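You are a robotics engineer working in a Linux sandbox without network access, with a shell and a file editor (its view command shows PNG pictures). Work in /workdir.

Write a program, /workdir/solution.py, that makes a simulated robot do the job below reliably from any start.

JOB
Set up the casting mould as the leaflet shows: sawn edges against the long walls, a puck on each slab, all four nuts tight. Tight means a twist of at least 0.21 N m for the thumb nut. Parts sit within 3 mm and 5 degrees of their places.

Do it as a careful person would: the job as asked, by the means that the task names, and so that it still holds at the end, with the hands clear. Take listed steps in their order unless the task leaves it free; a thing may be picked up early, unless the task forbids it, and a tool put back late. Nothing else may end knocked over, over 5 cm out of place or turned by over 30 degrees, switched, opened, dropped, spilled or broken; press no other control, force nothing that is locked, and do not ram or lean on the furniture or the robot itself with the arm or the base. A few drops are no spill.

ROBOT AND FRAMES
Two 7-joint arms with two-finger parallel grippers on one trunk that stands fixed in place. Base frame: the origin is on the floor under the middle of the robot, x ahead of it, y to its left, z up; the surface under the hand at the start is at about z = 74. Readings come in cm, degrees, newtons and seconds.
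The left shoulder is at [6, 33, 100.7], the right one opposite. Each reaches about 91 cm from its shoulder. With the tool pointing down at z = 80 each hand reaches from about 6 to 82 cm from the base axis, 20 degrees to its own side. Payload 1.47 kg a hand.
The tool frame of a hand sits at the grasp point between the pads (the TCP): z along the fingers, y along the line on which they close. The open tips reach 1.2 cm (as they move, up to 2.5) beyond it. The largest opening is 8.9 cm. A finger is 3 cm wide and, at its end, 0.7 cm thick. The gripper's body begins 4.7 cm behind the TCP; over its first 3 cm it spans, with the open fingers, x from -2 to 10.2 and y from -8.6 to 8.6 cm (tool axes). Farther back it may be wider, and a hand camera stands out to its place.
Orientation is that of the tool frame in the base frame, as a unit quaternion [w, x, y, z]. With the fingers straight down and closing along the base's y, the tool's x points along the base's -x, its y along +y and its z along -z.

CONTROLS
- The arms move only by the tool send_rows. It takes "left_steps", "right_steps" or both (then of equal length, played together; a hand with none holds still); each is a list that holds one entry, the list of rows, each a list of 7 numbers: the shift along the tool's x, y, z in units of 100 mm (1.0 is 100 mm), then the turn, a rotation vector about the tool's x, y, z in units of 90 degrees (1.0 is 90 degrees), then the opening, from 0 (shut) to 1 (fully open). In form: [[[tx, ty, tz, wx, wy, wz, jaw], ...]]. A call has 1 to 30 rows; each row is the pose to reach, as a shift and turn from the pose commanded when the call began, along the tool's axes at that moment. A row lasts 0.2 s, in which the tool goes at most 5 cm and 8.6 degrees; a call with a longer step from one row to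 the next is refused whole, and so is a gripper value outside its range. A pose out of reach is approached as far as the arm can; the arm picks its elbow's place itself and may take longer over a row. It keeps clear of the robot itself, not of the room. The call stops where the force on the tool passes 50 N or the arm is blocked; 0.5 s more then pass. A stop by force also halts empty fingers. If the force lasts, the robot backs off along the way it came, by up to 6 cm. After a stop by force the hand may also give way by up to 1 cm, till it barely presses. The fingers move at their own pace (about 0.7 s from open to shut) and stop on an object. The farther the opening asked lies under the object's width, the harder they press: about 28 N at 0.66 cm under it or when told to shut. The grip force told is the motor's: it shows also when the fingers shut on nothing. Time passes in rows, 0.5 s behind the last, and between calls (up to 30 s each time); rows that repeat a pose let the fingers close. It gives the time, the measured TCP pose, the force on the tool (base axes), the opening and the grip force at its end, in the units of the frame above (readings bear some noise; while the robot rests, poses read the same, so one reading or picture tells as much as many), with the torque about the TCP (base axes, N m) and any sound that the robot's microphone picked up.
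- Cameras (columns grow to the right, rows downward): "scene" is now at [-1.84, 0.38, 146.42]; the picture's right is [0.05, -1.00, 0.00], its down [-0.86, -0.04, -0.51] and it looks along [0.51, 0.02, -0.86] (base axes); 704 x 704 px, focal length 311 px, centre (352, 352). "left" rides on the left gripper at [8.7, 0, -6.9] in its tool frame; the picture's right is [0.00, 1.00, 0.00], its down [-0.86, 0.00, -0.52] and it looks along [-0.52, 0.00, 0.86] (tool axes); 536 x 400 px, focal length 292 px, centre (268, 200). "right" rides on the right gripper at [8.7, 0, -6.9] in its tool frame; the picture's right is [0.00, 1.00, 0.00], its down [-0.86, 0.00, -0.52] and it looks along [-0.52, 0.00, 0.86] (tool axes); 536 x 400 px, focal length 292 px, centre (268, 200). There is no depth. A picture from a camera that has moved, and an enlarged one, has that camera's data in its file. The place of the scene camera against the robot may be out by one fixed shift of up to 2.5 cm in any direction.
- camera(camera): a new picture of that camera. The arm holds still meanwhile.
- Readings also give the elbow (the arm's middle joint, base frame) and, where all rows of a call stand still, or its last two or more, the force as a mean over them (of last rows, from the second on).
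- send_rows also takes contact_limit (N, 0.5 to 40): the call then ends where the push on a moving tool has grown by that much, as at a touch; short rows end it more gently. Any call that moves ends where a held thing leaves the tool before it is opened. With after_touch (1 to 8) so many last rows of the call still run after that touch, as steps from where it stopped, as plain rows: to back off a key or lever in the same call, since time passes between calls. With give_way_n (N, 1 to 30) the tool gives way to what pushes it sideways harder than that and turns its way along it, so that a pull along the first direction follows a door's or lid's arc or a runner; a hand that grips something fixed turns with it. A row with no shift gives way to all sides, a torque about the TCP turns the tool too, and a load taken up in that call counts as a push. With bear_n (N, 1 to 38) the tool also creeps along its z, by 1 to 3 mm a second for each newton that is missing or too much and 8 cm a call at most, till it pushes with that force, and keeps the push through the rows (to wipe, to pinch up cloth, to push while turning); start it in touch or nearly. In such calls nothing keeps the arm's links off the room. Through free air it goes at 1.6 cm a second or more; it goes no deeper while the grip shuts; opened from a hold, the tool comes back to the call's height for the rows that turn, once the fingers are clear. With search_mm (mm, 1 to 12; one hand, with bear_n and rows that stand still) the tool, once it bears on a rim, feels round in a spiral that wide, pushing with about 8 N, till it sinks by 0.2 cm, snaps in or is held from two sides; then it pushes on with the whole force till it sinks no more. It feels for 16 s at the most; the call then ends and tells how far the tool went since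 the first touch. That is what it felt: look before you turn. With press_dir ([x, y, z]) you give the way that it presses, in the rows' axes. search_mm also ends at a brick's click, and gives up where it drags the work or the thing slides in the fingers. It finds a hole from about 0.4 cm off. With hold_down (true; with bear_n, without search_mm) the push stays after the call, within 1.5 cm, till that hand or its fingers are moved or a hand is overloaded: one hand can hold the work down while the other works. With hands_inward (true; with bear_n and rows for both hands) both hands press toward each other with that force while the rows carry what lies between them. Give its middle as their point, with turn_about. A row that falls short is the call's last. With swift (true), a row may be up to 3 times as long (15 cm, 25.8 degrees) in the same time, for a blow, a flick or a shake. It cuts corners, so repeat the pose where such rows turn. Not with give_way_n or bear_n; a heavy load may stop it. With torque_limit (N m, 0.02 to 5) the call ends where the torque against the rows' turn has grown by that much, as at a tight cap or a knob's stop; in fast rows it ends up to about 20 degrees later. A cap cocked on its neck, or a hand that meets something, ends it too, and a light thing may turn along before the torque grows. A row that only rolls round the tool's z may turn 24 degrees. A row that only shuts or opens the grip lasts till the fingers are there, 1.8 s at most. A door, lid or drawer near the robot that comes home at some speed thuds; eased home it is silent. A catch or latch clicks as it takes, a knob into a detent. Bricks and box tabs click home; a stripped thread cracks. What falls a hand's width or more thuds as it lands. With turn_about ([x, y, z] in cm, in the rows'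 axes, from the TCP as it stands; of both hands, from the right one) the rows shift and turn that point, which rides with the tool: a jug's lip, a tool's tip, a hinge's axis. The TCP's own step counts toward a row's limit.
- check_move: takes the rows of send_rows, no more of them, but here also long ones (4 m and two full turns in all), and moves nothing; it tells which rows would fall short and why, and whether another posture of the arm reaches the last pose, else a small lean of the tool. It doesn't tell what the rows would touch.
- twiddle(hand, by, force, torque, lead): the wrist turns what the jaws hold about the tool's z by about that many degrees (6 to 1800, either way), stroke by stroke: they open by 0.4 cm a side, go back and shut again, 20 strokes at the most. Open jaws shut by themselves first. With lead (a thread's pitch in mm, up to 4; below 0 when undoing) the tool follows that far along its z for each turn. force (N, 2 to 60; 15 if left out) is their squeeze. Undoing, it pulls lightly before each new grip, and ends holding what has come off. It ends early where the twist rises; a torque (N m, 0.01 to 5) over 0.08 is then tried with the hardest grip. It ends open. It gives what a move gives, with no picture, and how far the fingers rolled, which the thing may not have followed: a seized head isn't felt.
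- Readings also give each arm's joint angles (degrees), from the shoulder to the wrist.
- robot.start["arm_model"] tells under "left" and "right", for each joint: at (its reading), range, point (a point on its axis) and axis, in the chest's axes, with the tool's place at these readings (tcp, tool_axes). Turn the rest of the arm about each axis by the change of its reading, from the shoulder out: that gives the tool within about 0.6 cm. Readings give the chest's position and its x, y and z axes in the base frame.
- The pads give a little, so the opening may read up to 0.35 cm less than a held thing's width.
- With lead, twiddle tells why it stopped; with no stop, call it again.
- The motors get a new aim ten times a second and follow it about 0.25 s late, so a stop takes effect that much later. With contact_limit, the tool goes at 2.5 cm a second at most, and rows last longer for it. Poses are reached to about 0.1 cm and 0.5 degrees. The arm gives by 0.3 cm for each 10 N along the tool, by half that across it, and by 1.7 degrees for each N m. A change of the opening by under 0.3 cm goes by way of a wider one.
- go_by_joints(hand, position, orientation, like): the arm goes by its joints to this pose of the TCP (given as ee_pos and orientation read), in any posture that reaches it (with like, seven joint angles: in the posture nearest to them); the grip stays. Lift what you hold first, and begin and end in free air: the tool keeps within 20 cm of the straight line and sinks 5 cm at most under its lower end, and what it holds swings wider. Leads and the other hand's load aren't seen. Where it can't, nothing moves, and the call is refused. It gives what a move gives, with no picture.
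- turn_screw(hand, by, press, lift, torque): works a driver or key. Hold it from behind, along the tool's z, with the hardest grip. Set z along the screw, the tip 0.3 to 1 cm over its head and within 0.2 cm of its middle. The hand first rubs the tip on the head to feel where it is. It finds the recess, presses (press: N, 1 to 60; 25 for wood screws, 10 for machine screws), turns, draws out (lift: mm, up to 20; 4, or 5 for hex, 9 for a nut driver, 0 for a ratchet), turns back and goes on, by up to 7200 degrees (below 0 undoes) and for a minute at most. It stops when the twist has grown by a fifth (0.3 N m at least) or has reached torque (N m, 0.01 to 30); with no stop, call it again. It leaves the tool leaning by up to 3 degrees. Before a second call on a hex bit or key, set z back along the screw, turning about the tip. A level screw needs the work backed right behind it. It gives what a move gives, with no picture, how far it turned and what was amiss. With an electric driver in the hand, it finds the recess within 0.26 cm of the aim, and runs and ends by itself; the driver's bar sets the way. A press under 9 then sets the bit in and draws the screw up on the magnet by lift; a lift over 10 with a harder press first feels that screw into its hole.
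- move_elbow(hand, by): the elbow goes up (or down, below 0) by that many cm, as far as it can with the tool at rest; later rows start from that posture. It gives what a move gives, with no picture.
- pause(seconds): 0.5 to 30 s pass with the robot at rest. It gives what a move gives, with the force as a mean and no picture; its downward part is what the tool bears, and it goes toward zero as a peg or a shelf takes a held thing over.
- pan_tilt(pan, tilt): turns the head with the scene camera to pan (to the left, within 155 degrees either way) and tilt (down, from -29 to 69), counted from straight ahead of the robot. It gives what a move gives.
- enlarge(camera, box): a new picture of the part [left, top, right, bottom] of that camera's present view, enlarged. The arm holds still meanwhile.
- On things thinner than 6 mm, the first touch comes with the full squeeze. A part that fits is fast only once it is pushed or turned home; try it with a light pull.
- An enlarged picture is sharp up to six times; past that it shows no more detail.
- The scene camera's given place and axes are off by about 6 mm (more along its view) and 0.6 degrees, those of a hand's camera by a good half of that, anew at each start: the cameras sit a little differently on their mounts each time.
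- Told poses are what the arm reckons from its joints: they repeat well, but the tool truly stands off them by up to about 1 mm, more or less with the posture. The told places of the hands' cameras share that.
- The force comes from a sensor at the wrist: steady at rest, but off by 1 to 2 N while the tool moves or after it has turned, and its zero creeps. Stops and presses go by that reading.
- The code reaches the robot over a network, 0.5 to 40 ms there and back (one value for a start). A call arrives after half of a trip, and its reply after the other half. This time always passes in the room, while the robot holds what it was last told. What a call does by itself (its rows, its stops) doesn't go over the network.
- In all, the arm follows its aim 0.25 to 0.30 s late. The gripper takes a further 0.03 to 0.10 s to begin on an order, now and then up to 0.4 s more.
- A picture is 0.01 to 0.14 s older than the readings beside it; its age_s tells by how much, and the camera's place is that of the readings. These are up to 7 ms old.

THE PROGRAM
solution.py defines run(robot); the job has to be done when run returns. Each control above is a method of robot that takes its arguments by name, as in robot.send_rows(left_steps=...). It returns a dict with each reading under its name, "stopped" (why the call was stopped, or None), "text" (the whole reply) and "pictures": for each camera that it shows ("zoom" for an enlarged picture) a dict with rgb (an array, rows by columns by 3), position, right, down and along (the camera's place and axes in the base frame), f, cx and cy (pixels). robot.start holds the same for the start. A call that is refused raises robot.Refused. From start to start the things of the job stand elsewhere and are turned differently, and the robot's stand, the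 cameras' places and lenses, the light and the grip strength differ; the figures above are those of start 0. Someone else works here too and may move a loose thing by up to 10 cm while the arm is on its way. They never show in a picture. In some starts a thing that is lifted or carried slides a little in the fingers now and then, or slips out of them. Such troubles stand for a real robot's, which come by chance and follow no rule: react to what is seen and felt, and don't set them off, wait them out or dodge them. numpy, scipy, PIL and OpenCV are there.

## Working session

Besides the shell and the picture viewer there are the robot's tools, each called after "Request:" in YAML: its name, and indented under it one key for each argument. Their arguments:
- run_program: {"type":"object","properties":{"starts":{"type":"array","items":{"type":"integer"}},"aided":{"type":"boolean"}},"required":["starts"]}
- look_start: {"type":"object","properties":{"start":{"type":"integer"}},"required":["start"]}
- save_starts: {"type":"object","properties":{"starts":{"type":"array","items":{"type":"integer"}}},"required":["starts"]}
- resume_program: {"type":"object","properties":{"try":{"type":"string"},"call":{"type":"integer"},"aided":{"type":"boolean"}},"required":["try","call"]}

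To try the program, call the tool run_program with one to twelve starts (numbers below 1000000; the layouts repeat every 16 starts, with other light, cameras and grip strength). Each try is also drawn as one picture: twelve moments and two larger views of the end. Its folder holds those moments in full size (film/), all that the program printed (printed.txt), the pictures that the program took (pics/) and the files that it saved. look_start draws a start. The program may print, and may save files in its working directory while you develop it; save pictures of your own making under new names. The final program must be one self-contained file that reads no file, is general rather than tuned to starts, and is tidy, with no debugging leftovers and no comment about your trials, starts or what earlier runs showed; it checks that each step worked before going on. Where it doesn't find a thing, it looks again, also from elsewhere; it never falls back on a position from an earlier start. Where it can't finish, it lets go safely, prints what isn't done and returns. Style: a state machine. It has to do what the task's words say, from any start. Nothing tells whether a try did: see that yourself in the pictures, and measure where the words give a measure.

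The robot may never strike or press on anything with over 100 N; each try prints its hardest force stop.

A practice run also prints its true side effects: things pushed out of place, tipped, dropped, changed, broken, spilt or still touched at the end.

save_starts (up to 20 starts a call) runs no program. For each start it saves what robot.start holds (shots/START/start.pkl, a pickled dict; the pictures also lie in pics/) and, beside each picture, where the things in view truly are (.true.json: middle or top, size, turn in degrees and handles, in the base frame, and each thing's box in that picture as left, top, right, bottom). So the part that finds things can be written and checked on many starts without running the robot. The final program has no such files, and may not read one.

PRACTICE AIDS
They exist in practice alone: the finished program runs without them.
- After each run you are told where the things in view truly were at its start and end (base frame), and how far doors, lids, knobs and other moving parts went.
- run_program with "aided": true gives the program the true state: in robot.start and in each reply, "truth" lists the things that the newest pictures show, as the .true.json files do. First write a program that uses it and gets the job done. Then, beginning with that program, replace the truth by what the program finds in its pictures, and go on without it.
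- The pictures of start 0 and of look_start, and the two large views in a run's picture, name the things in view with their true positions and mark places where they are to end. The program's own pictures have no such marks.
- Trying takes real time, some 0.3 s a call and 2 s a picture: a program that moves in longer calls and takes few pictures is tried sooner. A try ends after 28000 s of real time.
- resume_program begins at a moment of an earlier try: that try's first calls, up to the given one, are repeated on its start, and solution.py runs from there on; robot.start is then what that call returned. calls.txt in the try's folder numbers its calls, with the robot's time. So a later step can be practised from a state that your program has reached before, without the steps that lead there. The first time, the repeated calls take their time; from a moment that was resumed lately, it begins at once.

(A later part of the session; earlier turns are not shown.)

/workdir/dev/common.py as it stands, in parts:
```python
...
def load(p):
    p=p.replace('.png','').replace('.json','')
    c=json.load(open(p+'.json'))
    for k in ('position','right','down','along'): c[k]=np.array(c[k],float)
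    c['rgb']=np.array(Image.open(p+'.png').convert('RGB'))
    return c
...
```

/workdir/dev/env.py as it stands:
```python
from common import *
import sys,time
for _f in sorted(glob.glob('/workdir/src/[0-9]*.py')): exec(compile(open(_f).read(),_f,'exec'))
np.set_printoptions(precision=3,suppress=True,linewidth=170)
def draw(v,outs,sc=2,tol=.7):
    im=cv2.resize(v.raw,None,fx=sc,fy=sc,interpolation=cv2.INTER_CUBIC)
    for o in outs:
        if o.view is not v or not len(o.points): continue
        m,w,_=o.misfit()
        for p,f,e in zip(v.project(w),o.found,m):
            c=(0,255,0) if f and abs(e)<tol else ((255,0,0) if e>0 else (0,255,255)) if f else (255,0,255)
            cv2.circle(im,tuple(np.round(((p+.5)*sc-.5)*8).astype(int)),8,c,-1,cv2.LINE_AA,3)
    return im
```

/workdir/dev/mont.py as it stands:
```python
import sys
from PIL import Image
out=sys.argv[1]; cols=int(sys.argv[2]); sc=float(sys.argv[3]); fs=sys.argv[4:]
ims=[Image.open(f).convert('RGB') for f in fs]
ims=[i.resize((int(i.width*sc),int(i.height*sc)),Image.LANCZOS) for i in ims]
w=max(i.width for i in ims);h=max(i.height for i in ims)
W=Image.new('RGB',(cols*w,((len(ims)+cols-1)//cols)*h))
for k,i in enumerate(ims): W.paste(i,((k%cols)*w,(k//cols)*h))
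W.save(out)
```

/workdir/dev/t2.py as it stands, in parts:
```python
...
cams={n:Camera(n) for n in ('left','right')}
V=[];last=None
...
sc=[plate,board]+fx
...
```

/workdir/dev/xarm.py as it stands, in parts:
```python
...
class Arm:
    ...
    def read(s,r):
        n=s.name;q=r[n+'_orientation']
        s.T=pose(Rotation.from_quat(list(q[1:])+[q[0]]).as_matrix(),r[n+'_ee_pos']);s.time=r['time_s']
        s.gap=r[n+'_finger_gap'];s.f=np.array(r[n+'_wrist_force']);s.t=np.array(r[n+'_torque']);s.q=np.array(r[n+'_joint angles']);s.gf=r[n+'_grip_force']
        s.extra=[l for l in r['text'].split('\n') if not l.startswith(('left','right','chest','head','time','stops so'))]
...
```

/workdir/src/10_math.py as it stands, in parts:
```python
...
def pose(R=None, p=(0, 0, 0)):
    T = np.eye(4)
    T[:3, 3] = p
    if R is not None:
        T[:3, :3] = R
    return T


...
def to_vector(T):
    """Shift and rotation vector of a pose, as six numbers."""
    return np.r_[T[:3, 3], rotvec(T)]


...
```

View /workdir/start0/pics/000_scene.png

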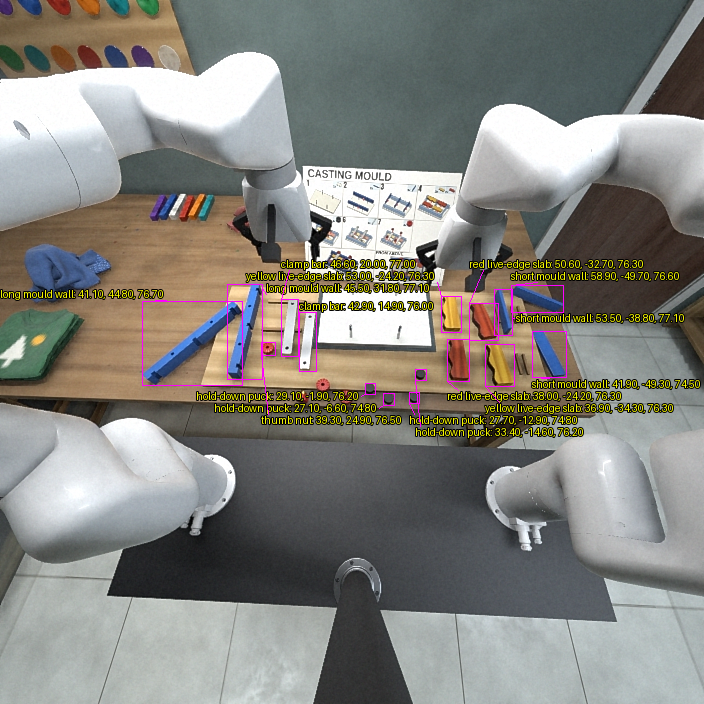

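View /workdir/all.png

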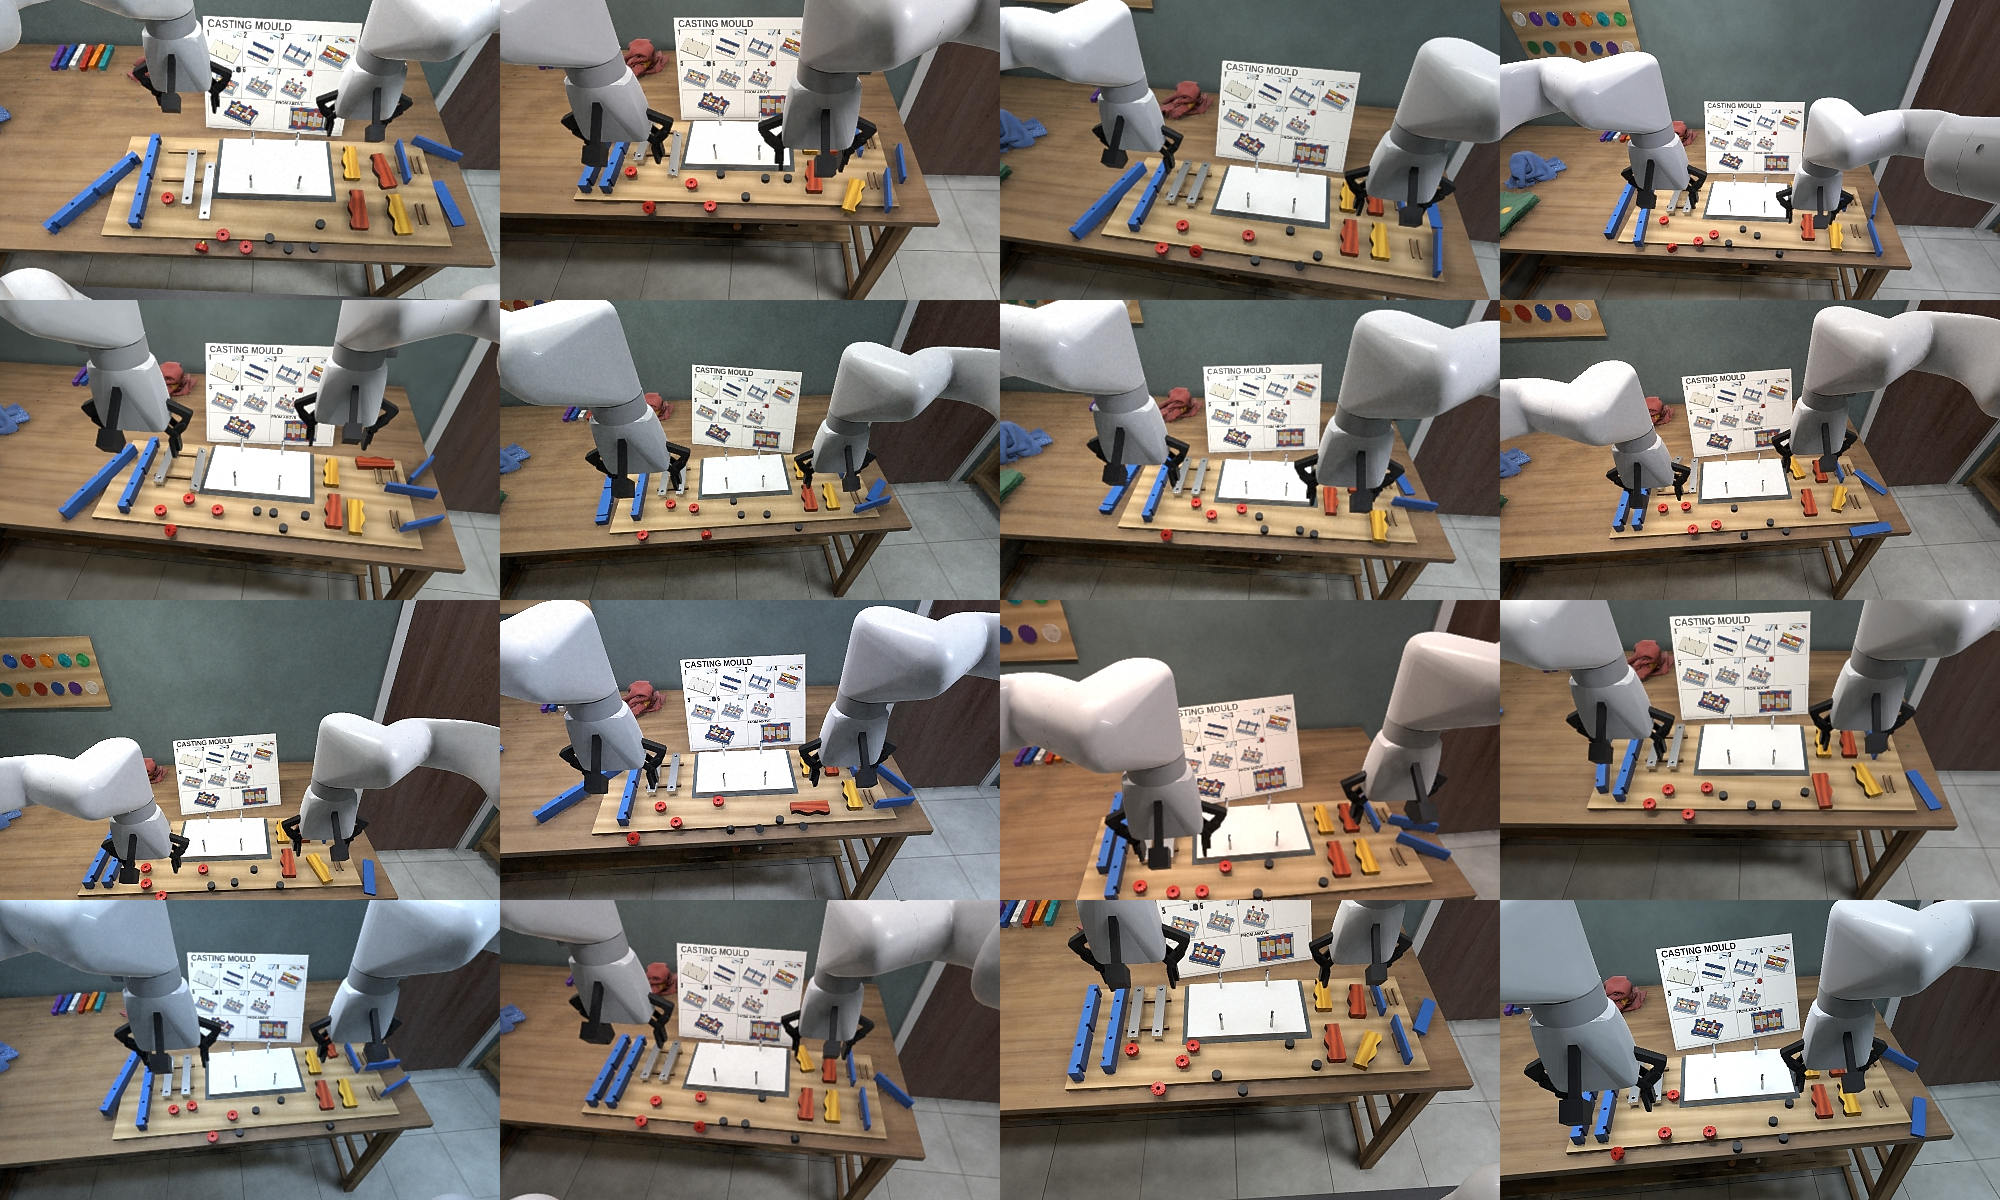

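```bash
cd /workdir; cat dev/t3.py dev/t4.py; cat shots/1/pics/*scene.true.json | head -60; ls shots/1 shots/1/pics runs/005_start0 runs/003_start1; tail -60 solution.py
```

```text
__name__='x'
exec(open('t2.py').read());exec(open('shapefit.py').read())
P=dict(px=19.01,py=30.01,pz=1.2,bev=.15,STUD_X=7.5,STUD_Y=6.25,STUD_RADIUS=.4,HOLE_RADIUS=.485,GROOVE_STEP=12.5,GROOVE_WIDTH=1.12,GROOVE_DEPTH=.68,KNOB_RADIUS=1.53,BORE_RADIUS=.42,b0=-22,b1=10.6,b2=-43.2,b3=43.6)
P.update({f'e{i}':e for i,e in enumerate(LIVE_EDGE)})
def build(P):
    g=globals();g.update({k:v for k,v in P.items() if k.isupper()});g['PLATE']=(P['px'],P['py'],P['pz']);g['BOARD']=[P[f'b{i}'] for i in range(4)];g['LIVE_EDGE']=[P[f'e{i}'] for i in range(15)]
    return {s.name:s for s in (base_plate(P['bev']),long_wall(),clamp_bar(),slab('red'),slab('yellow'),thumb_nut(),kit_board())}
for v in V: v.own[:]=0
plate.T=shift(51.2,-2.9,76.9)
mk=lambda:[Freedom(plate,[1,1,1,.01,.01,1])]+[Freedom(b,[.1,.1,.003,.01,.01,1]) for b in fx]+[Freedom(board,[1,1,.003,.01,.01,.01])]
outs=shapefit(V,mk,sc,list(cams.values()),P,build,6,((.35,False),)+FINE)
for b in sc[:7]: print(b.shape.name,to_vector(b.T))
for c in cams.values(): print(c.mount)
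for v in V: print(v.camera.name,v.T[:3,:3]@v.own[:3],v.T[:3,:3]@v.own[3:])
sheet([draw(V[i],outs,1.8) for i in (5,7,13,15)],2)
__name__='x'
pre='''
st=pickle.load(open('../shots/0/start.pkl','rb'))
def jac(h,q,Tc):
    k=Kinematics(st['arm_model'][h],st['chest position']);T0=k.forward(q)[2];M=inv(T0)@Tc
    return np.array([to_vector(inv(Tc)@k.forward(q+.01*np.eye(7)[i])[2]@M)/.01 for i in range(6)]).T
V=[];'''
exec(open('t2.py').read().replace("51.2,-2.9,77,","51,-3,77.1,").replace("51.2,-2.9,75.4","51,-3,75.4").replace("V=[];",pre).replace("B=lambda","    V[-1].joints=jac(c['hand'],c['tool'][c['hand']][2],V[-1].told)\nB=lambda").replace("(ROUGH+FINE,FINE)","(ROUGH+FINE,FINE,FINE)"))
for b in sc[:6]: print(b.shape.name,to_vector(b.T))
for c in cams.values(): print(c.mount,c.sag)
o=np.array([np.r_[v.T[:3,:3]@v.own[:3],v.T[:3,:3]@v.own[3:]] for v in V]);print('own rms',np.sqrt((o**2).mean(0)))
m=np.concatenate([o.misfit()[0][o.found] for o in outs]);print('median',np.median(abs(m)),len(m))
print(o)
{"time_s": 0.0, "things": [{"name": "long mould wall", "centre": [70.5, 47.5, 77.1], "size": [29.0, 2.4, 3.4], "yaw": -180.0, "tilt": 0, "foot_top_z": [75.4, 78.8], "box": [177, 292, 212, 343]}, {"name": "long mould wall", "centre": [70.5, 41.8, 77.1], "size": [29.0, 2.4, 3.4], "yaw": -180.0, "tilt": 0, "foot_top_z": [75.4, 78.8], "box": [199, 292, 231, 344]}, {"name": "short mould wall", "centre": [78.5, -28.8, 77.1], "size": [1.0, 13.6, 3.4], "yaw": -90.0, "tilt": 0, "foot_top_z": [75.4, 78.8], "box": [454, 278, 464, 308]}, {"name": "short mould wall", "centre": [69.6, -40.3, 75.7], "size": [1.0, 13.6, 3.4], "yaw": -98.0, "tilt": 0, "foot_top_z": [74.0, 77.4], "box": [495, 293, 507, 334]}, {"name": "short mould wall", "centre": [58.1, -33.6, 77.1], "size": [1.0, 13.6, 3.4], "yaw":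 80.0, "tilt": 0, "foot_top_z": [75.4, 78.8], "box": [483, 317, 492, 364]}, {"name": "red live-edge slab", "centre": [63.0, -14.2, 76.3], "size": [11.2, 4.4, 1.8], "yaw": 0.0, "tilt": 0, "foot_top_z": [75.4, 77.2], "box": [404, 310, 423, 344]}, {"name": "hold-down puck", "centre": [63.2, 11.5, 76.2], "size": [2.4, 2.4, 1.6], "yaw": -86.0, "tilt": 0, "foot_top_z": [75.4, 77.0], "box": [316, 320, 325, 330]}, {"name": "yellow live-edge slab", "centre": [56.3, -24.6, 76.3], "size": [11.2, 4.4, 1.8], "yaw": 162.0, "tilt": 0, "foot_top_z": [75.4, 77.2], "box": [441, 327, 465, 365]}, {"name": "hold-down puck", "centre": [55.3, 4.1, 76.2], "size": [2.4, 2.4, 1.6], "yaw": -73.0, "tilt": 0, "foot_top_z": [75.4, 77.0], "box": [341, 342, 350, 352]}, {"name": "yellow live-edge slab", "centre": [78.0, -14.2, 76.3], "size": [11.2, 4.4, 1.8], "yaw": 0.0, "tilt": 0, "foot_top_z": [75.4, 77.2], "box": [402, 300, 418, 305]}, {"name": "hold-down puck", "centre": [62.0, -1.1, 76.2], "size": [2.4, 2.4, 1.6], "yaw": -7.0, "tilt": 0, "foot_top_z": [75.4, 77.0], "box": [361, 324, 370, 334]}, {"name": "red live-edge slab", "centre": [78.0, -21.7, 76.3], "size": [11.2, 4.4, 1.8], "yaw": 0.0, "tilt": 0, "foot_top_z": [75.4, 77.2], "box": [430, 300, 438, 306]}, {"name": "hold-down puck", "centre": [62.2, -7.3, 76.2], "size": [2.4, 2.4, 1.6], "yaw": -118.0, "tilt": 0, "foot_top_z": [75.4, 77.0], "box": [383, 324, 392, 334]}, {"name": "clamp bar", "centre": [76.0, 35.5, 77.0], "size": [2.6, 18.0, 1.2], "yaw": -90.0, "tilt": 0, "foot_top_z": [76.4, 77.6], "box": [233, 272, 256, 313]}, {"name": "clamp bar", "centre": [71.0, 25.7, 76.5], "size": [2.6, 18.0, 1.2], "yaw": -85.0, "tilt": 24, "foot_top_z": [75.4, 77.6], "box": [267, 281, 282, 328]}, {"name": "thumb nut", "centre": [62.8, 36.6, 76.5], "size":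 [3.2, 3.0, 2.2], "yaw": -68.0, "tilt": 0, "foot_top_z": [75.4, 77.6], "box": [224, 316, 238, 328]}]}runs/003_start1:
calls.txt
film
film.png
pics
printed.txt
solution.py

runs/005_start0:
calls.txt
film
film.png
log.pkl
pics
printed.txt
solution.py

shots/1:
pics
start.pkl

shots/1/pics:
000_left.json
000_left.png
000_left.true.json
000_right.json
000_right.png
000_right.true.json
000_scene.json
000_scene.png
000_scene.true.json
                np.degrees(np.arccos(np.clip(R[..., 2, 2], -1, 1))),
                self.sense * np.degrees(np.arctan2(R[..., 2, 1], -R[..., 2, 0])))

    def strain(self, tools):
        return self.postures(tools)[1].min(-1)

import time,pickle
np.set_printoptions(precision=2,suppress=True,linewidth=170)
class Arm:
    def __init__(s,robot,name):
        s.robot=robot;s.name=name;s.read(robot.start);s.C=s.T.copy();s.jaw=min(1,s.gap/8.88);s.k=Kinematics(robot.start['arm_model'][name],robot.start['chest position'])
    def read(s,r):
        n=s.name;q=r[n+'_orientation']
        s.T=pose(Rotation.from_quat(list(q[1:])+[q[0]]).as_matrix(),r[n+'_ee_pos']);s.time=r['time_s']
        s.gap=r[n+'_finger_gap'];s.f=np.array(r[n+'_wrist_force']);s.t=np.array(r[n+'_torque']);s.q=np.array(r[n+'_joint angles']);s.gf=r[n+'_grip_force']
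        s.extra=[l for l in r['text'].split('\n') if not l.startswith(('left','right','chest','head','time','stops so'))]
    def rows(s,T,step=4,ang=8,n=None):
        d,a=apart(s.C,T);n=n or int(max(1,np.ceil(d/step),np.ceil(a/ang)));v=to_vector(inv(s.C)@T)/[10,10,10,90,90,90]
        return [[*map(float,v*k/n),float(s.jaw)] for k in range(1,n+1)]
    def move(s,T=None,jaw=None,step=4,hold=0,ang=8,**kw):
        T=s.C if T is None else T
        if jaw is not None: s.jaw=jaw
        rows=s.rows(T,step,ang);rows+=[rows[-1]]*hold
        r=s.robot.send_rows(**{s.name+'_steps':[rows]},**kw);s.read(r)
        s.C=s.T.copy() if r['stopped'] or 'bear_n' in kw or 'commanded' in r['text'] else T.copy()
        return r
    def go(s,T):
        q=Rotation.from_matrix(T[:3,:3]).as_quat();Q,st=s.k.postures(T);i=st[0].argmin()
        if not np.isfinite(st[0,i]): print('NO IK',T[:3,3]);return
        q0=s.q;t0=s.time
        try: r=s.robot.go_by_joints(hand=s.name,position=list(map(float,T[:3,3])),orientation=[float(q[3]),*map(float,q[:3])],like=list(map(float,Q[0,i])))
        except s.robot.Refused as e: print('REFUSED',e,s.q,Q[0,i]);return
        s.read(r);s.C=T.copy();s.info=f'dq {np.abs(s.q-q0).max():.0f} off {np.abs(s.q-Q[0,i]).max():.1f} t {s.time-t0:.1f}'
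        return r
    def show(s,t=''):
        print(t,s.name[0],s.time,'p',s.T[:3,3],'d',s.T[:3,3]-s.C[:3,3],rotvec(s.T@inv(s.C)),'f',s.f,'t',s.t,'gap',s.gap,s.gf,*s.extra)
def run(robot):
    L=Arm(robot,'left');R=Arm(robot,'right');log=[]
    def pic(n,box=None,tag=''):
        r=robot.camera(camera=n) if box is None else robot.enlarge(camera=n,box=box)
        c=dict(list(r['pictures'].values())[0]);c['tool']={x.name:(x.T,x.gap,x.q) for x in (L,R)};c['hand']=n;c['tag']=tag;log.append(c)
    L.go(tool_pose([40,30,100],-90,0));print(L.info)
    R.go(tool_pose([40,-30,100],90,0));print(R.info)
    for p,f,l in (([47,-3,92],0,31),([51,-5,92],80,31),([51,-3,90],0,0),([51,-3,90],170,0),([51,-3,90],90,0),([49,-24.2,84],0,31),([34,-24.2,84],0,31),([33,-34.3,84],0,31),([47,-32.7,84],0,31),([42,-38,104],0,31)):
        R.go(tool_pose(p,f,l));R.show(R.info);pic('right',tag='r')
    R.go(tool_pose([40,-35,100],0,31))
    for p,f,l in (([47,-3,92],0,31),([51,-1,92],-80,31),([51,-3,90],0,0),([51,-3,90],-170,0),([51,-3,90],-90,0),([37,-3,87],0,60),([42,25,104],0,31),([45,35.5,90],-90,31),([26,13,83],-90,31)):
        L.go(tool_pose(p,f,l));L.show(L.info);pic('left',tag='l')
    pic('left',[168,100,368,300],'nut');pic('left',[168,0,368,200],'nut')
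    L.go(tool_pose([45,14,100],-90,0))
    R.go(tool_pose([45,-14,97.5],90,110));R.show(R.info)
    pic('right',tag='g')
    for j in (.55,.3,0):
        L.move(jaw=j);L.show();pic('right',tag='g')
    L.go(tool_pose([45,14,100],0,0));pic('right',tag='g')
    L.move(jaw=1);pic('right',tag='g')
    L.go(tool_pose([45,14,100],90,0));pic('right',tag='g')
    for j in (.55,.3,0):
        L.move(jaw=j);L.show();pic('right',tag='g')
    pickle.dump(log,open('log.pkl','wb'))
```

```bash
cd /workdir/dev; cat t2.py; cat > t5.py <<'E'
__name__='x'
src=open('t2.py').read().replace("51.2,-2.9,77,","51,-3,77.1,").replace("51.2,-2.9,75.4","51,-3,75.4").replace("(ROUGH+FINE,FINE)","(ROUGH+FINE,FINE,FINE)")
for mode in (0,1):
    s=src
    if mode: s=s.replace("B=lambda","    V[-1].told=c['tool'][c['hand']][0]@pose(Rotation.from_matrix(np.array([[0,1,0],[-.8556,0,-.5176],[-.5176,0,.8556]]).T).as_matrix(),(8.7,0,-6.96))\nB=lambda")
    exec(s)
    for b in sc[:6]: print(b.shape.name,to_vector(b.T))
    for c in cams.values(): print(c.mount)
    o=np.array([np.r_[v.T[:3,:3]@v.own[:3],v.T[:3,:3]@v.own[3:]] for v in V]);print('own rms',np.sqrt((o**2).mean(0)))
E
python3 t5.py; cat ../runs/005_start0/calls.txt | head -8; python3 -c "
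import pickle;s=pickle.load(open('../shots/3/start.pkl','rb'));print(s.keys());print(s['text'][:1500]);print(s['arm_model']['left']['range']);print({k:v for k,v in s['pictures']['left'].items() if k!='rgb'})"
```

```text
exec(open('env.py').read())
log=pickle.load(open('../runs/005_start0/log.pkl','rb'))
cams={n:Camera(n) for n in ('left','right')}
V=[];last=None
for c in log:
    if c['tag']=='g' or (last is not None and c['tag']!='nut' and np.allclose(last,c['position'],atol=.05)): continue
    last=c['position']
    V.append(View(c,cams[c['hand']],Solids.joined([gripper(g).moved(T).grown(.25) for T,g,q in c['tool'].values()])))
B=lambda s,x,y,z,a:Body(s,shift(x,y,z)@turn(Z,a))
plate=B(BASE_PLATE,51.2,-2.9,77,0)
fx=[B(LONG_WALL,45.5,31.8,77.1,180),B(SHORT_WALL,53.5,-38.8,77.1,0),B(RED_SLAB,38,-24.2,76.3,0),B(YELLOW_SLAB,53,-24.2,76.3,0),B(RED_SLAB,50.6,-32.7,76.3,12),B(BAR,42.9,14.9,76,1),B(BAR,46.6,20,77,2),B(NUT,39.3,24.9,76.5,0),B(PUCK,33.4,-14.6,76.2,0)]
board=B(KIT_BOARD,51.2,-2.9,75.4,0)
t=time.time()
sc=[plate,board]+fx
for st in (ROUGH+FINE,FINE):
  F=[Freedom(plate,[1,1,1,.01,.01,1])]+[Freedom(b,[.1,.1,.003,.01,.01,1]) for b in fx]
  outs=fit(V,F+([Freedom(board,[1,1,.003,.01,.01,.01])] if st is FINE else []),sc,st,mounts=list(cams.values()))
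if __name__=='__main__':
  print(time.time()-t)
  for b in sc: print(b.shape.name,to_vector(b.T))
  for c in cams.values(): print(c.mount)
  for v in V: print(v.camera.name,v.T[:3,:3]@v.own[:3],v.T[:3,:3]@v.own[3:])
  sheet([draw(V[i],outs,1.8) for i in (1,7,13,14)],2)
base plate [51.055 -2.897 77.181  0.009 -0.013 -0.013]
board [51.035 -2.946 75.387  0.003 -0.016 -0.009]
long wall [  45.488   32.043   77.098   -0.003    0.001 -179.948]
short wall [ 53.477 -38.898  77.101   0.002   0.001   0.153]
red slab [ 37.996 -24.124  76.31   -0.003  -0.01   -0.071]
yellow slab [ 53.051 -24.105  76.294  -0.009  -0.005   0.055]
[-0.03   0.079 -0.2    0.034 -0.201 -0.057]
[ 0.092  0.098  0.148  0.504 -0.197  0.123]
own rms [0.069 0.061 0.054 0.084 0.072 0.041]
base plate [51.046 -2.945 77.181  0.017 -0.008 -0.016]
board [51.026 -2.986 75.388  0.015 -0.011 -0.011]
long wall [  45.483   31.999   77.099   -0.005    0.001 -179.95 ]
short wall [ 53.469 -38.935  77.1     0.003   0.      0.12 ]
red slab [ 37.988 -24.17   76.309  -0.002  -0.01   -0.066]
yellow slab [ 53.041 -24.152  76.291  -0.009  -0.004   0.057]
[-0.033  0.143 -0.181  0.117 -0.196  0.008]
[ 0.134  0.111  0.098  0.545 -0.141  0.203]
own rms [0.073 0.042 0.061 0.058 0.069 0.057]
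1 2.4 s go_by_joints
2 4.5 s go_by_joints
3 8.3 s go_by_joints
4 8.3 s camera
5 12.4 s go_by_joints
6 12.4 s camera
7 15.8 s go_by_joints
8 15.8 s camera
dict_keys(['stopped', 'text', 'time_s', 'left_ee_pos', 'left_orientation', 'left_wrist_force', 'left_torque', 'left_finger_gap', 'left_grip_force', 'left_joint angles', 'left_elbow', 'right_ee_pos', 'right_orientation', 'right_wrist_force', 'right_torque', 'right_finger_gap', 'right_grip_force', 'right_joint angles', 'right_elbow', 'chest position', 'chest axes', 'head pan, tilt', 'pictures', 'arm_model'])
time_s: 0.0
left_ee_pos: [41.2, 21.11, 108.06]
left_orientation: [0.0, -0.001, 1.0, 0.0]
left_wrist_force: [0.0, 0.0, 0.0]
left_torque: [0.0, 0.0, 0.0]
left_finger_gap: 8.87
left_grip_force: 0.0
left_joint angles: [78.8, -32.7, -44.6, 117.8, -22.3, 87.0, -139.6]
left_elbow: [7.08, 46.1, 127.4]
right_ee_pos: [45.14, -10.16, 99.93]
right_orientation: [0.0, -0.001, 1.0, 0.0]
right_wrist_force: [0.0, 0.0, 0.0]
right_torque: [0.0, 0.0, 0.0]
right_finger_gap: 8.87
right_grip_force: 0.0
right_joint angles: [25.8, -4.3, 4.3, 116.3, 0.3, 67.9, -150.1]
right_elbow: [8.6, -31.31, 130.31]
chest position: [0.01, -0.01, 100.7]
chest axes: [[1.0, 0.0004, 0.0], [-0.0004, 1.0, 0.0], [0.0, 0.0, 1.0]]
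head pan, tilt: [3.6, 43.9]
[[-175.0, 175.0], [-116.0, 118.0], [-175.0, 175.0], [-3.0, 181.0], [-175.0, 175.0], [-95.0, 178.0], [-175.0, 175.0]]
{'position': array([ 32.33,  21.03, 115.03]), 'right': array([-5.e-03,  1.e+00,  3.e-04]), 'down': array([0.8567, 0.0041, 0.5158]), 'along': array([ 0.5158,  0.0028, -0.8567]), 'f': 292.0, 'cx': 268.0, 'cy': 200.0, 'age_s': 0.02}
```

```bash
cd /workdir; cat runs/004_start0/printed.txt | cut -c1-330 | head -70; grep -h "commanded" -r runs/*/printed.txt | cut -c1-600 | head -5
```

```text
time_s: 1.4
left_ee_pos: [43.88, 14.83, 104.97]
left_orientation: [0.0, -0.001, 1.0, 0.0]
left_wrist_force: [0.1, 0.1, -0.2]
left_torque: [0.0, 0.01, 0.0]
left_finger_gap: 8.88
left_grip_force: 0.0
left_joint angles: [40.3, -11.8, -13.2, 115.5, -2.8, 76.0, -151.9]
left_elbow: [6.0, 34.6, 130.4]
right_ee_pos: [39.96, -29.99, 94.97]
right_orientation: [0.0, -0.001, 1.0, 0.001]
right_wrist_force: [0.1, 0.3, -0.2]
right_torque: [-0.04, 0.02, 0.0]
right_finger_gap: 8.88
right_grip_force: 0.0
right_joint angles: [66.3, -42.0, -52.3, 141.2, -34.0, 71.1, -145.4]
right_elbow: [2.9, -50.51, 124.61]
right joints allow a turn about the tool's z of: [360.0, -60.0]
chest position: [0.01, 0.01, 100.71]
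chest axes: [[1.0, -0.0001, 0.0], [0.0001, 1.0, -0.0001], [0.0, 0.0001, 1.0]]
head pan, tilt: [2.6, 59.0] dict_keys(['stopped', 'text', 'time_s', 'left_ee_pos', 'left_orientation', 'left_wrist_force', 'left_torque', 'left_finger_gap', 'left_grip_force', 'left_joint angles', 'left_elbow', 'right_ee_pos', 'right_orientation', 'right_wrist_force', 'right_torque', 'right_finger_gap', 'right_grip_force', 'righ
 right p [ 48.05 -24.03  84.03] dp [ 0.05 -0.03  0.03] dR [ 0.06  0.15 -0.22] f [ 0.3 -0.2  0.5] t [0.01 0.04 0.03] gap 8.88 0.0
 right p [ 43.44 -23.96  84.85] dp [ 5.44  0.04 -1.15] dR [ 50.61  -0.22 -83.82] f [ 0.4 -0.2 -0.2] t [0.03 0.04 0.04] gap 8.88 0.1
 right p [ 45.76 -35.69  77.82] dp [ -7.24 -11.69  -8.18] dR [ 50.25   1.2  -84.47] f [-0.7 15.  18.3] t [ 0.09  1.   -0.58] gap 8.8 0.0
 right p [ 34.74 -21.81  80.16] dp [-2.26 12.19 -5.84] dR [ 50.72  -0.34 -83.83] f [ 0.3 -0.3 -0.4] t [0.03 0.   0.04] gap 8.88 0.0
STOP stopped in row 4 (right hand): the force on the tool passed its limit at 50 N (the readings are from after the stop); the commanded pose is now the measured one
 right p [ 36.01 -26.34  77.78] dp [0. 0. 0.] dR [0. 0. 0.] f [-0.4 -1.4  6. ] t [-0.04  0.26  0.02] gap 8.8 0.1
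 right p [46.69 -2.9  92.03] dp [-0.31  0.1   0.03] dR [ 0.22 -0.58  0.06] f [ 0.5 -0.6 -0.6] t [0.07 0.03 0.05] gap 8.88 0.1
34.127912282943726
 left p [46.97 -3.08 92.03] dp [-0.03 -0.08  0.03] dR [-0.22 -0.1  -0.06] f [-0.2 -0.9 -0.6] t [ 0.09 -0.04  0.12] gap 8.88 0.0
 left p [49.97 -3.02 90.01] dp [-0.03 -0.02  0.01] dR [ 0.08 -0.24  0.  ] f [ 0.  -0.9 -0.5] t [ 0.12 -0.02  0.03] gap 8.88 0.1
 left p [50.06 -3.01 90.08] dp [ 0.06 -0.01  0.08] dR [-0.23 -0.23  0.  ] f [ 0.  -0.2  0. ] t [0.04 0.01 0.01] gap 8.88 0.1
 left p [42.05 31.8  92.04] dp [0.05 0.   0.04] dR [-0.   -0.18 -0.03] f [-0.4 -0.6 -0.5] t [0.04 0.   0.06] gap 8.88 0.1
 left p [45.05 35.43 83.02] dp [ 0.05 -0.07  0.02] dR [-0.   -0.18 -0.03] f [-0.3 -0.6 -0.3] t [ 0.05 -0.01  0.07] gap 8.88 0.0
 left p [34.1  35.43 83.04] dp [ 0.1  -0.07  0.04] dR [-0.   -0.18 -0.03] f [-0.4 -0.5 -0.5] t [0.03 0.   0.06] gap 8.88 0.0
 left p [45.03 20.96 85.06] dp [ 0.03 -0.04  0.06] dR [-0.   -0.18 -0.03] f [-0.2 -0.6 -0.6] t [0.02 0.01 0.05] gap 8.88 0.1
 left p [28.04 11.96 82.99] dp [ 0.04 -0.04 -0.01] dR [-0.08 -0.1  -0.06] f [-0.4 -0.6 -0.4] t [0.05 0.   0.07] gap 8.88 0.0
80.10272884368896
 right p [ 41.34 -27.08  98.07] dp [ 1.34 -2.08  2.07] dR [-77.35  77.76 -62.89] f [ 0.5 -0.4 -0.7] t [ 0.03  0.02 -0.01] gap 8.88 0.0
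 left p [ 40.02   9.97 100.03] dp [ 0.02 -0.03  0.03] dR [-0.11 -0.23  0.11] f [ 0.  -0.2 -0.4] t [0.03 0.   0.  ] gap 8.88 0.0
 left p [ 40.02   9.97 100.03] dp [ 0.02 -0.03  0.03] dR [-0.11 -0.23  0.11] f [ 0.  -0.3 -0.3] t [0.04 0.   0.  ] gap 5.28 0.1
 left p [ 40.02   9.97 100.03] dp [ 0.02 -0.03  0.03] dR [-0.11 -0.23  0.  ] f [ 0.  -0.2 -0.2] t [0.04 0.   0.  ] gap 2.68 0.1
 left p [ 40.02   9.97 100.03] dp [ 0.02 -0.03  0.03] dR [-0.11 -0.23  0.11] f [ 0.1 -0.3 -0.3] t [0.05 0.02 0.  ] gap 0.0 23.2
104.28713583946228
 left p [51.08 -2.99 81.05] dp [0.08 0.01 0.05] dR [-0.23  0.   -0.11] f [ 0.  -0.2 -0.2] t [ 0.03 -0.01  0.01] gap 0.0 22.5
STOP stopped in row 7 (left hand): the force on the tool changed by as much as was asked; the commanded pose now lies on the row's line, as far along as the tool got
 left p [51.11 -2.96 79.56] dp [0. 0. 0.] dR [0. 0. 0.] f [-0.1  0.1  0.3] t [-0.02  0.02  0.  ] gap 0.0 22.7
time_s: 70.3
left_ee_pos: [51.11, -2.96, 79.56]
left_orientation: [0.001, 0.001, 1.0, -0.002]
left_wrist_force: [-0.1, 0.1, 0.3]
left_torque: [-0.02, 0.02, 0.0]
left_finger_gap: 0.0
left_grip_force: 22.7
left_joint angles: [-103.0, -43.2, 133.8, 99.9, 38.0, 53.6, -165.2]
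left_elbow: [14.8, 11.71, 119.62]
right_ee_pos: [43.05, -27.07, 100.66]
right_orientation: [0.193, 0.958, -0.161, -0.141]
right_wrist_force: [0.7, 0.3, -0.9]
right_torque: [-0.08, 0.07, -0.06]
right_finger_gap: 8.88
right_grip_force: 0.0
right_joint angles: [-137.8, -36.0, 137.6, 78.4, -175.1, -94.8, -160.1]
right_elbow: [23.52, -22.0, 122.1]
left joints allow a turn about the tool's z of: [30.0, -350.0]
chest position: [0.01, -0.0, 100.71]
chest axes: [[1.0, 0.0, 0.0], [0.0, 1.0, 0.0], [0.0, 0.0, 1.0]]
head pan, tilt: [2.6, 59.0]
stops so far: 1, the hardest at 50 N
stopped in row 7 (left hand): the force on the tool changed by as much as was asked; the commanded pose now lies on the row's line, as far along as the tool got
STOP stopped in row 4 (right hand): the force on the tool passed its limit at 50 N (the readings are from after the stop); the commanded pose is now the measured one
STOP stopped in row 7 (left hand): the force on the tool changed by as much as was asked; the commanded pose now lies on the row's line, as far along as the tool got
stopped in row 7 (left hand): the force on the tool changed by as much as was asked; the commanded pose now lies on the row's line, as far along as the tool got
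```

```bash
cd /workdir; ls runs/003_start1/pics runs/002_start0/pics; python3 dev/mont.py m.png 2 1 runs/003_start1/pics/002*.png runs/003_start4/pics/002*.png; python3 - <<'E'
import json,glob
names=set()
for f in glob.glob('/workdir/shots/*/pics/*.true.json'):
    for t in json.load(open(f))['things']: names.add(t['name'])
print(names)
E
```

```text
runs/002_start0/pics:
000_left.json
000_left.png
000_right.json
000_right.png
000_scene.json
000_scene.png
004_scene.json
004_scene.png
005_zoom.json
005_zoom.png
006_zoom.json
006_zoom.png
007_zoom.json
007_zoom.png
008_zoom.json
008_zoom.png
009_zoom.json
009_zoom.png
010_zoom.json
010_zoom.png
011_zoom.json
011_zoom.png
012_zoom.json
012_zoom.png

runs/003_start1/pics:
000_left.json
000_left.png
000_right.json
000_right.png
000_scene.json
000_scene.png
004_scene.json
004_scene.png
005_zoom.json
005_zoom.png
006_zoom.json
006_zoom.png
{'red live-edge slab', 'short mould wall', 'yellow live-edge slab', 'long mould wall', 'clamp bar', 'hold-down puck', 'thumb nut'}Traceback (most recent call last):
  File "/workdir/dev/mont.py", line 4, in <module>
    ims=[Image.open(f).convert('RGB') for f in fs]
         ~~~~~~~~~~^^^
    fp = builtins.open(filename, "rb")
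FileNotFoundError: [Errno 2] No such file or directory: 'runs/003_start1/pics/002*.png'
```

```bash
cd /workdir; python3 dev/mont.py m.png 3 0.9 runs/003_start1/pics/00[456]*.png runs/003_start4/pics/00[456]*.png
```

```text
(no output)
```

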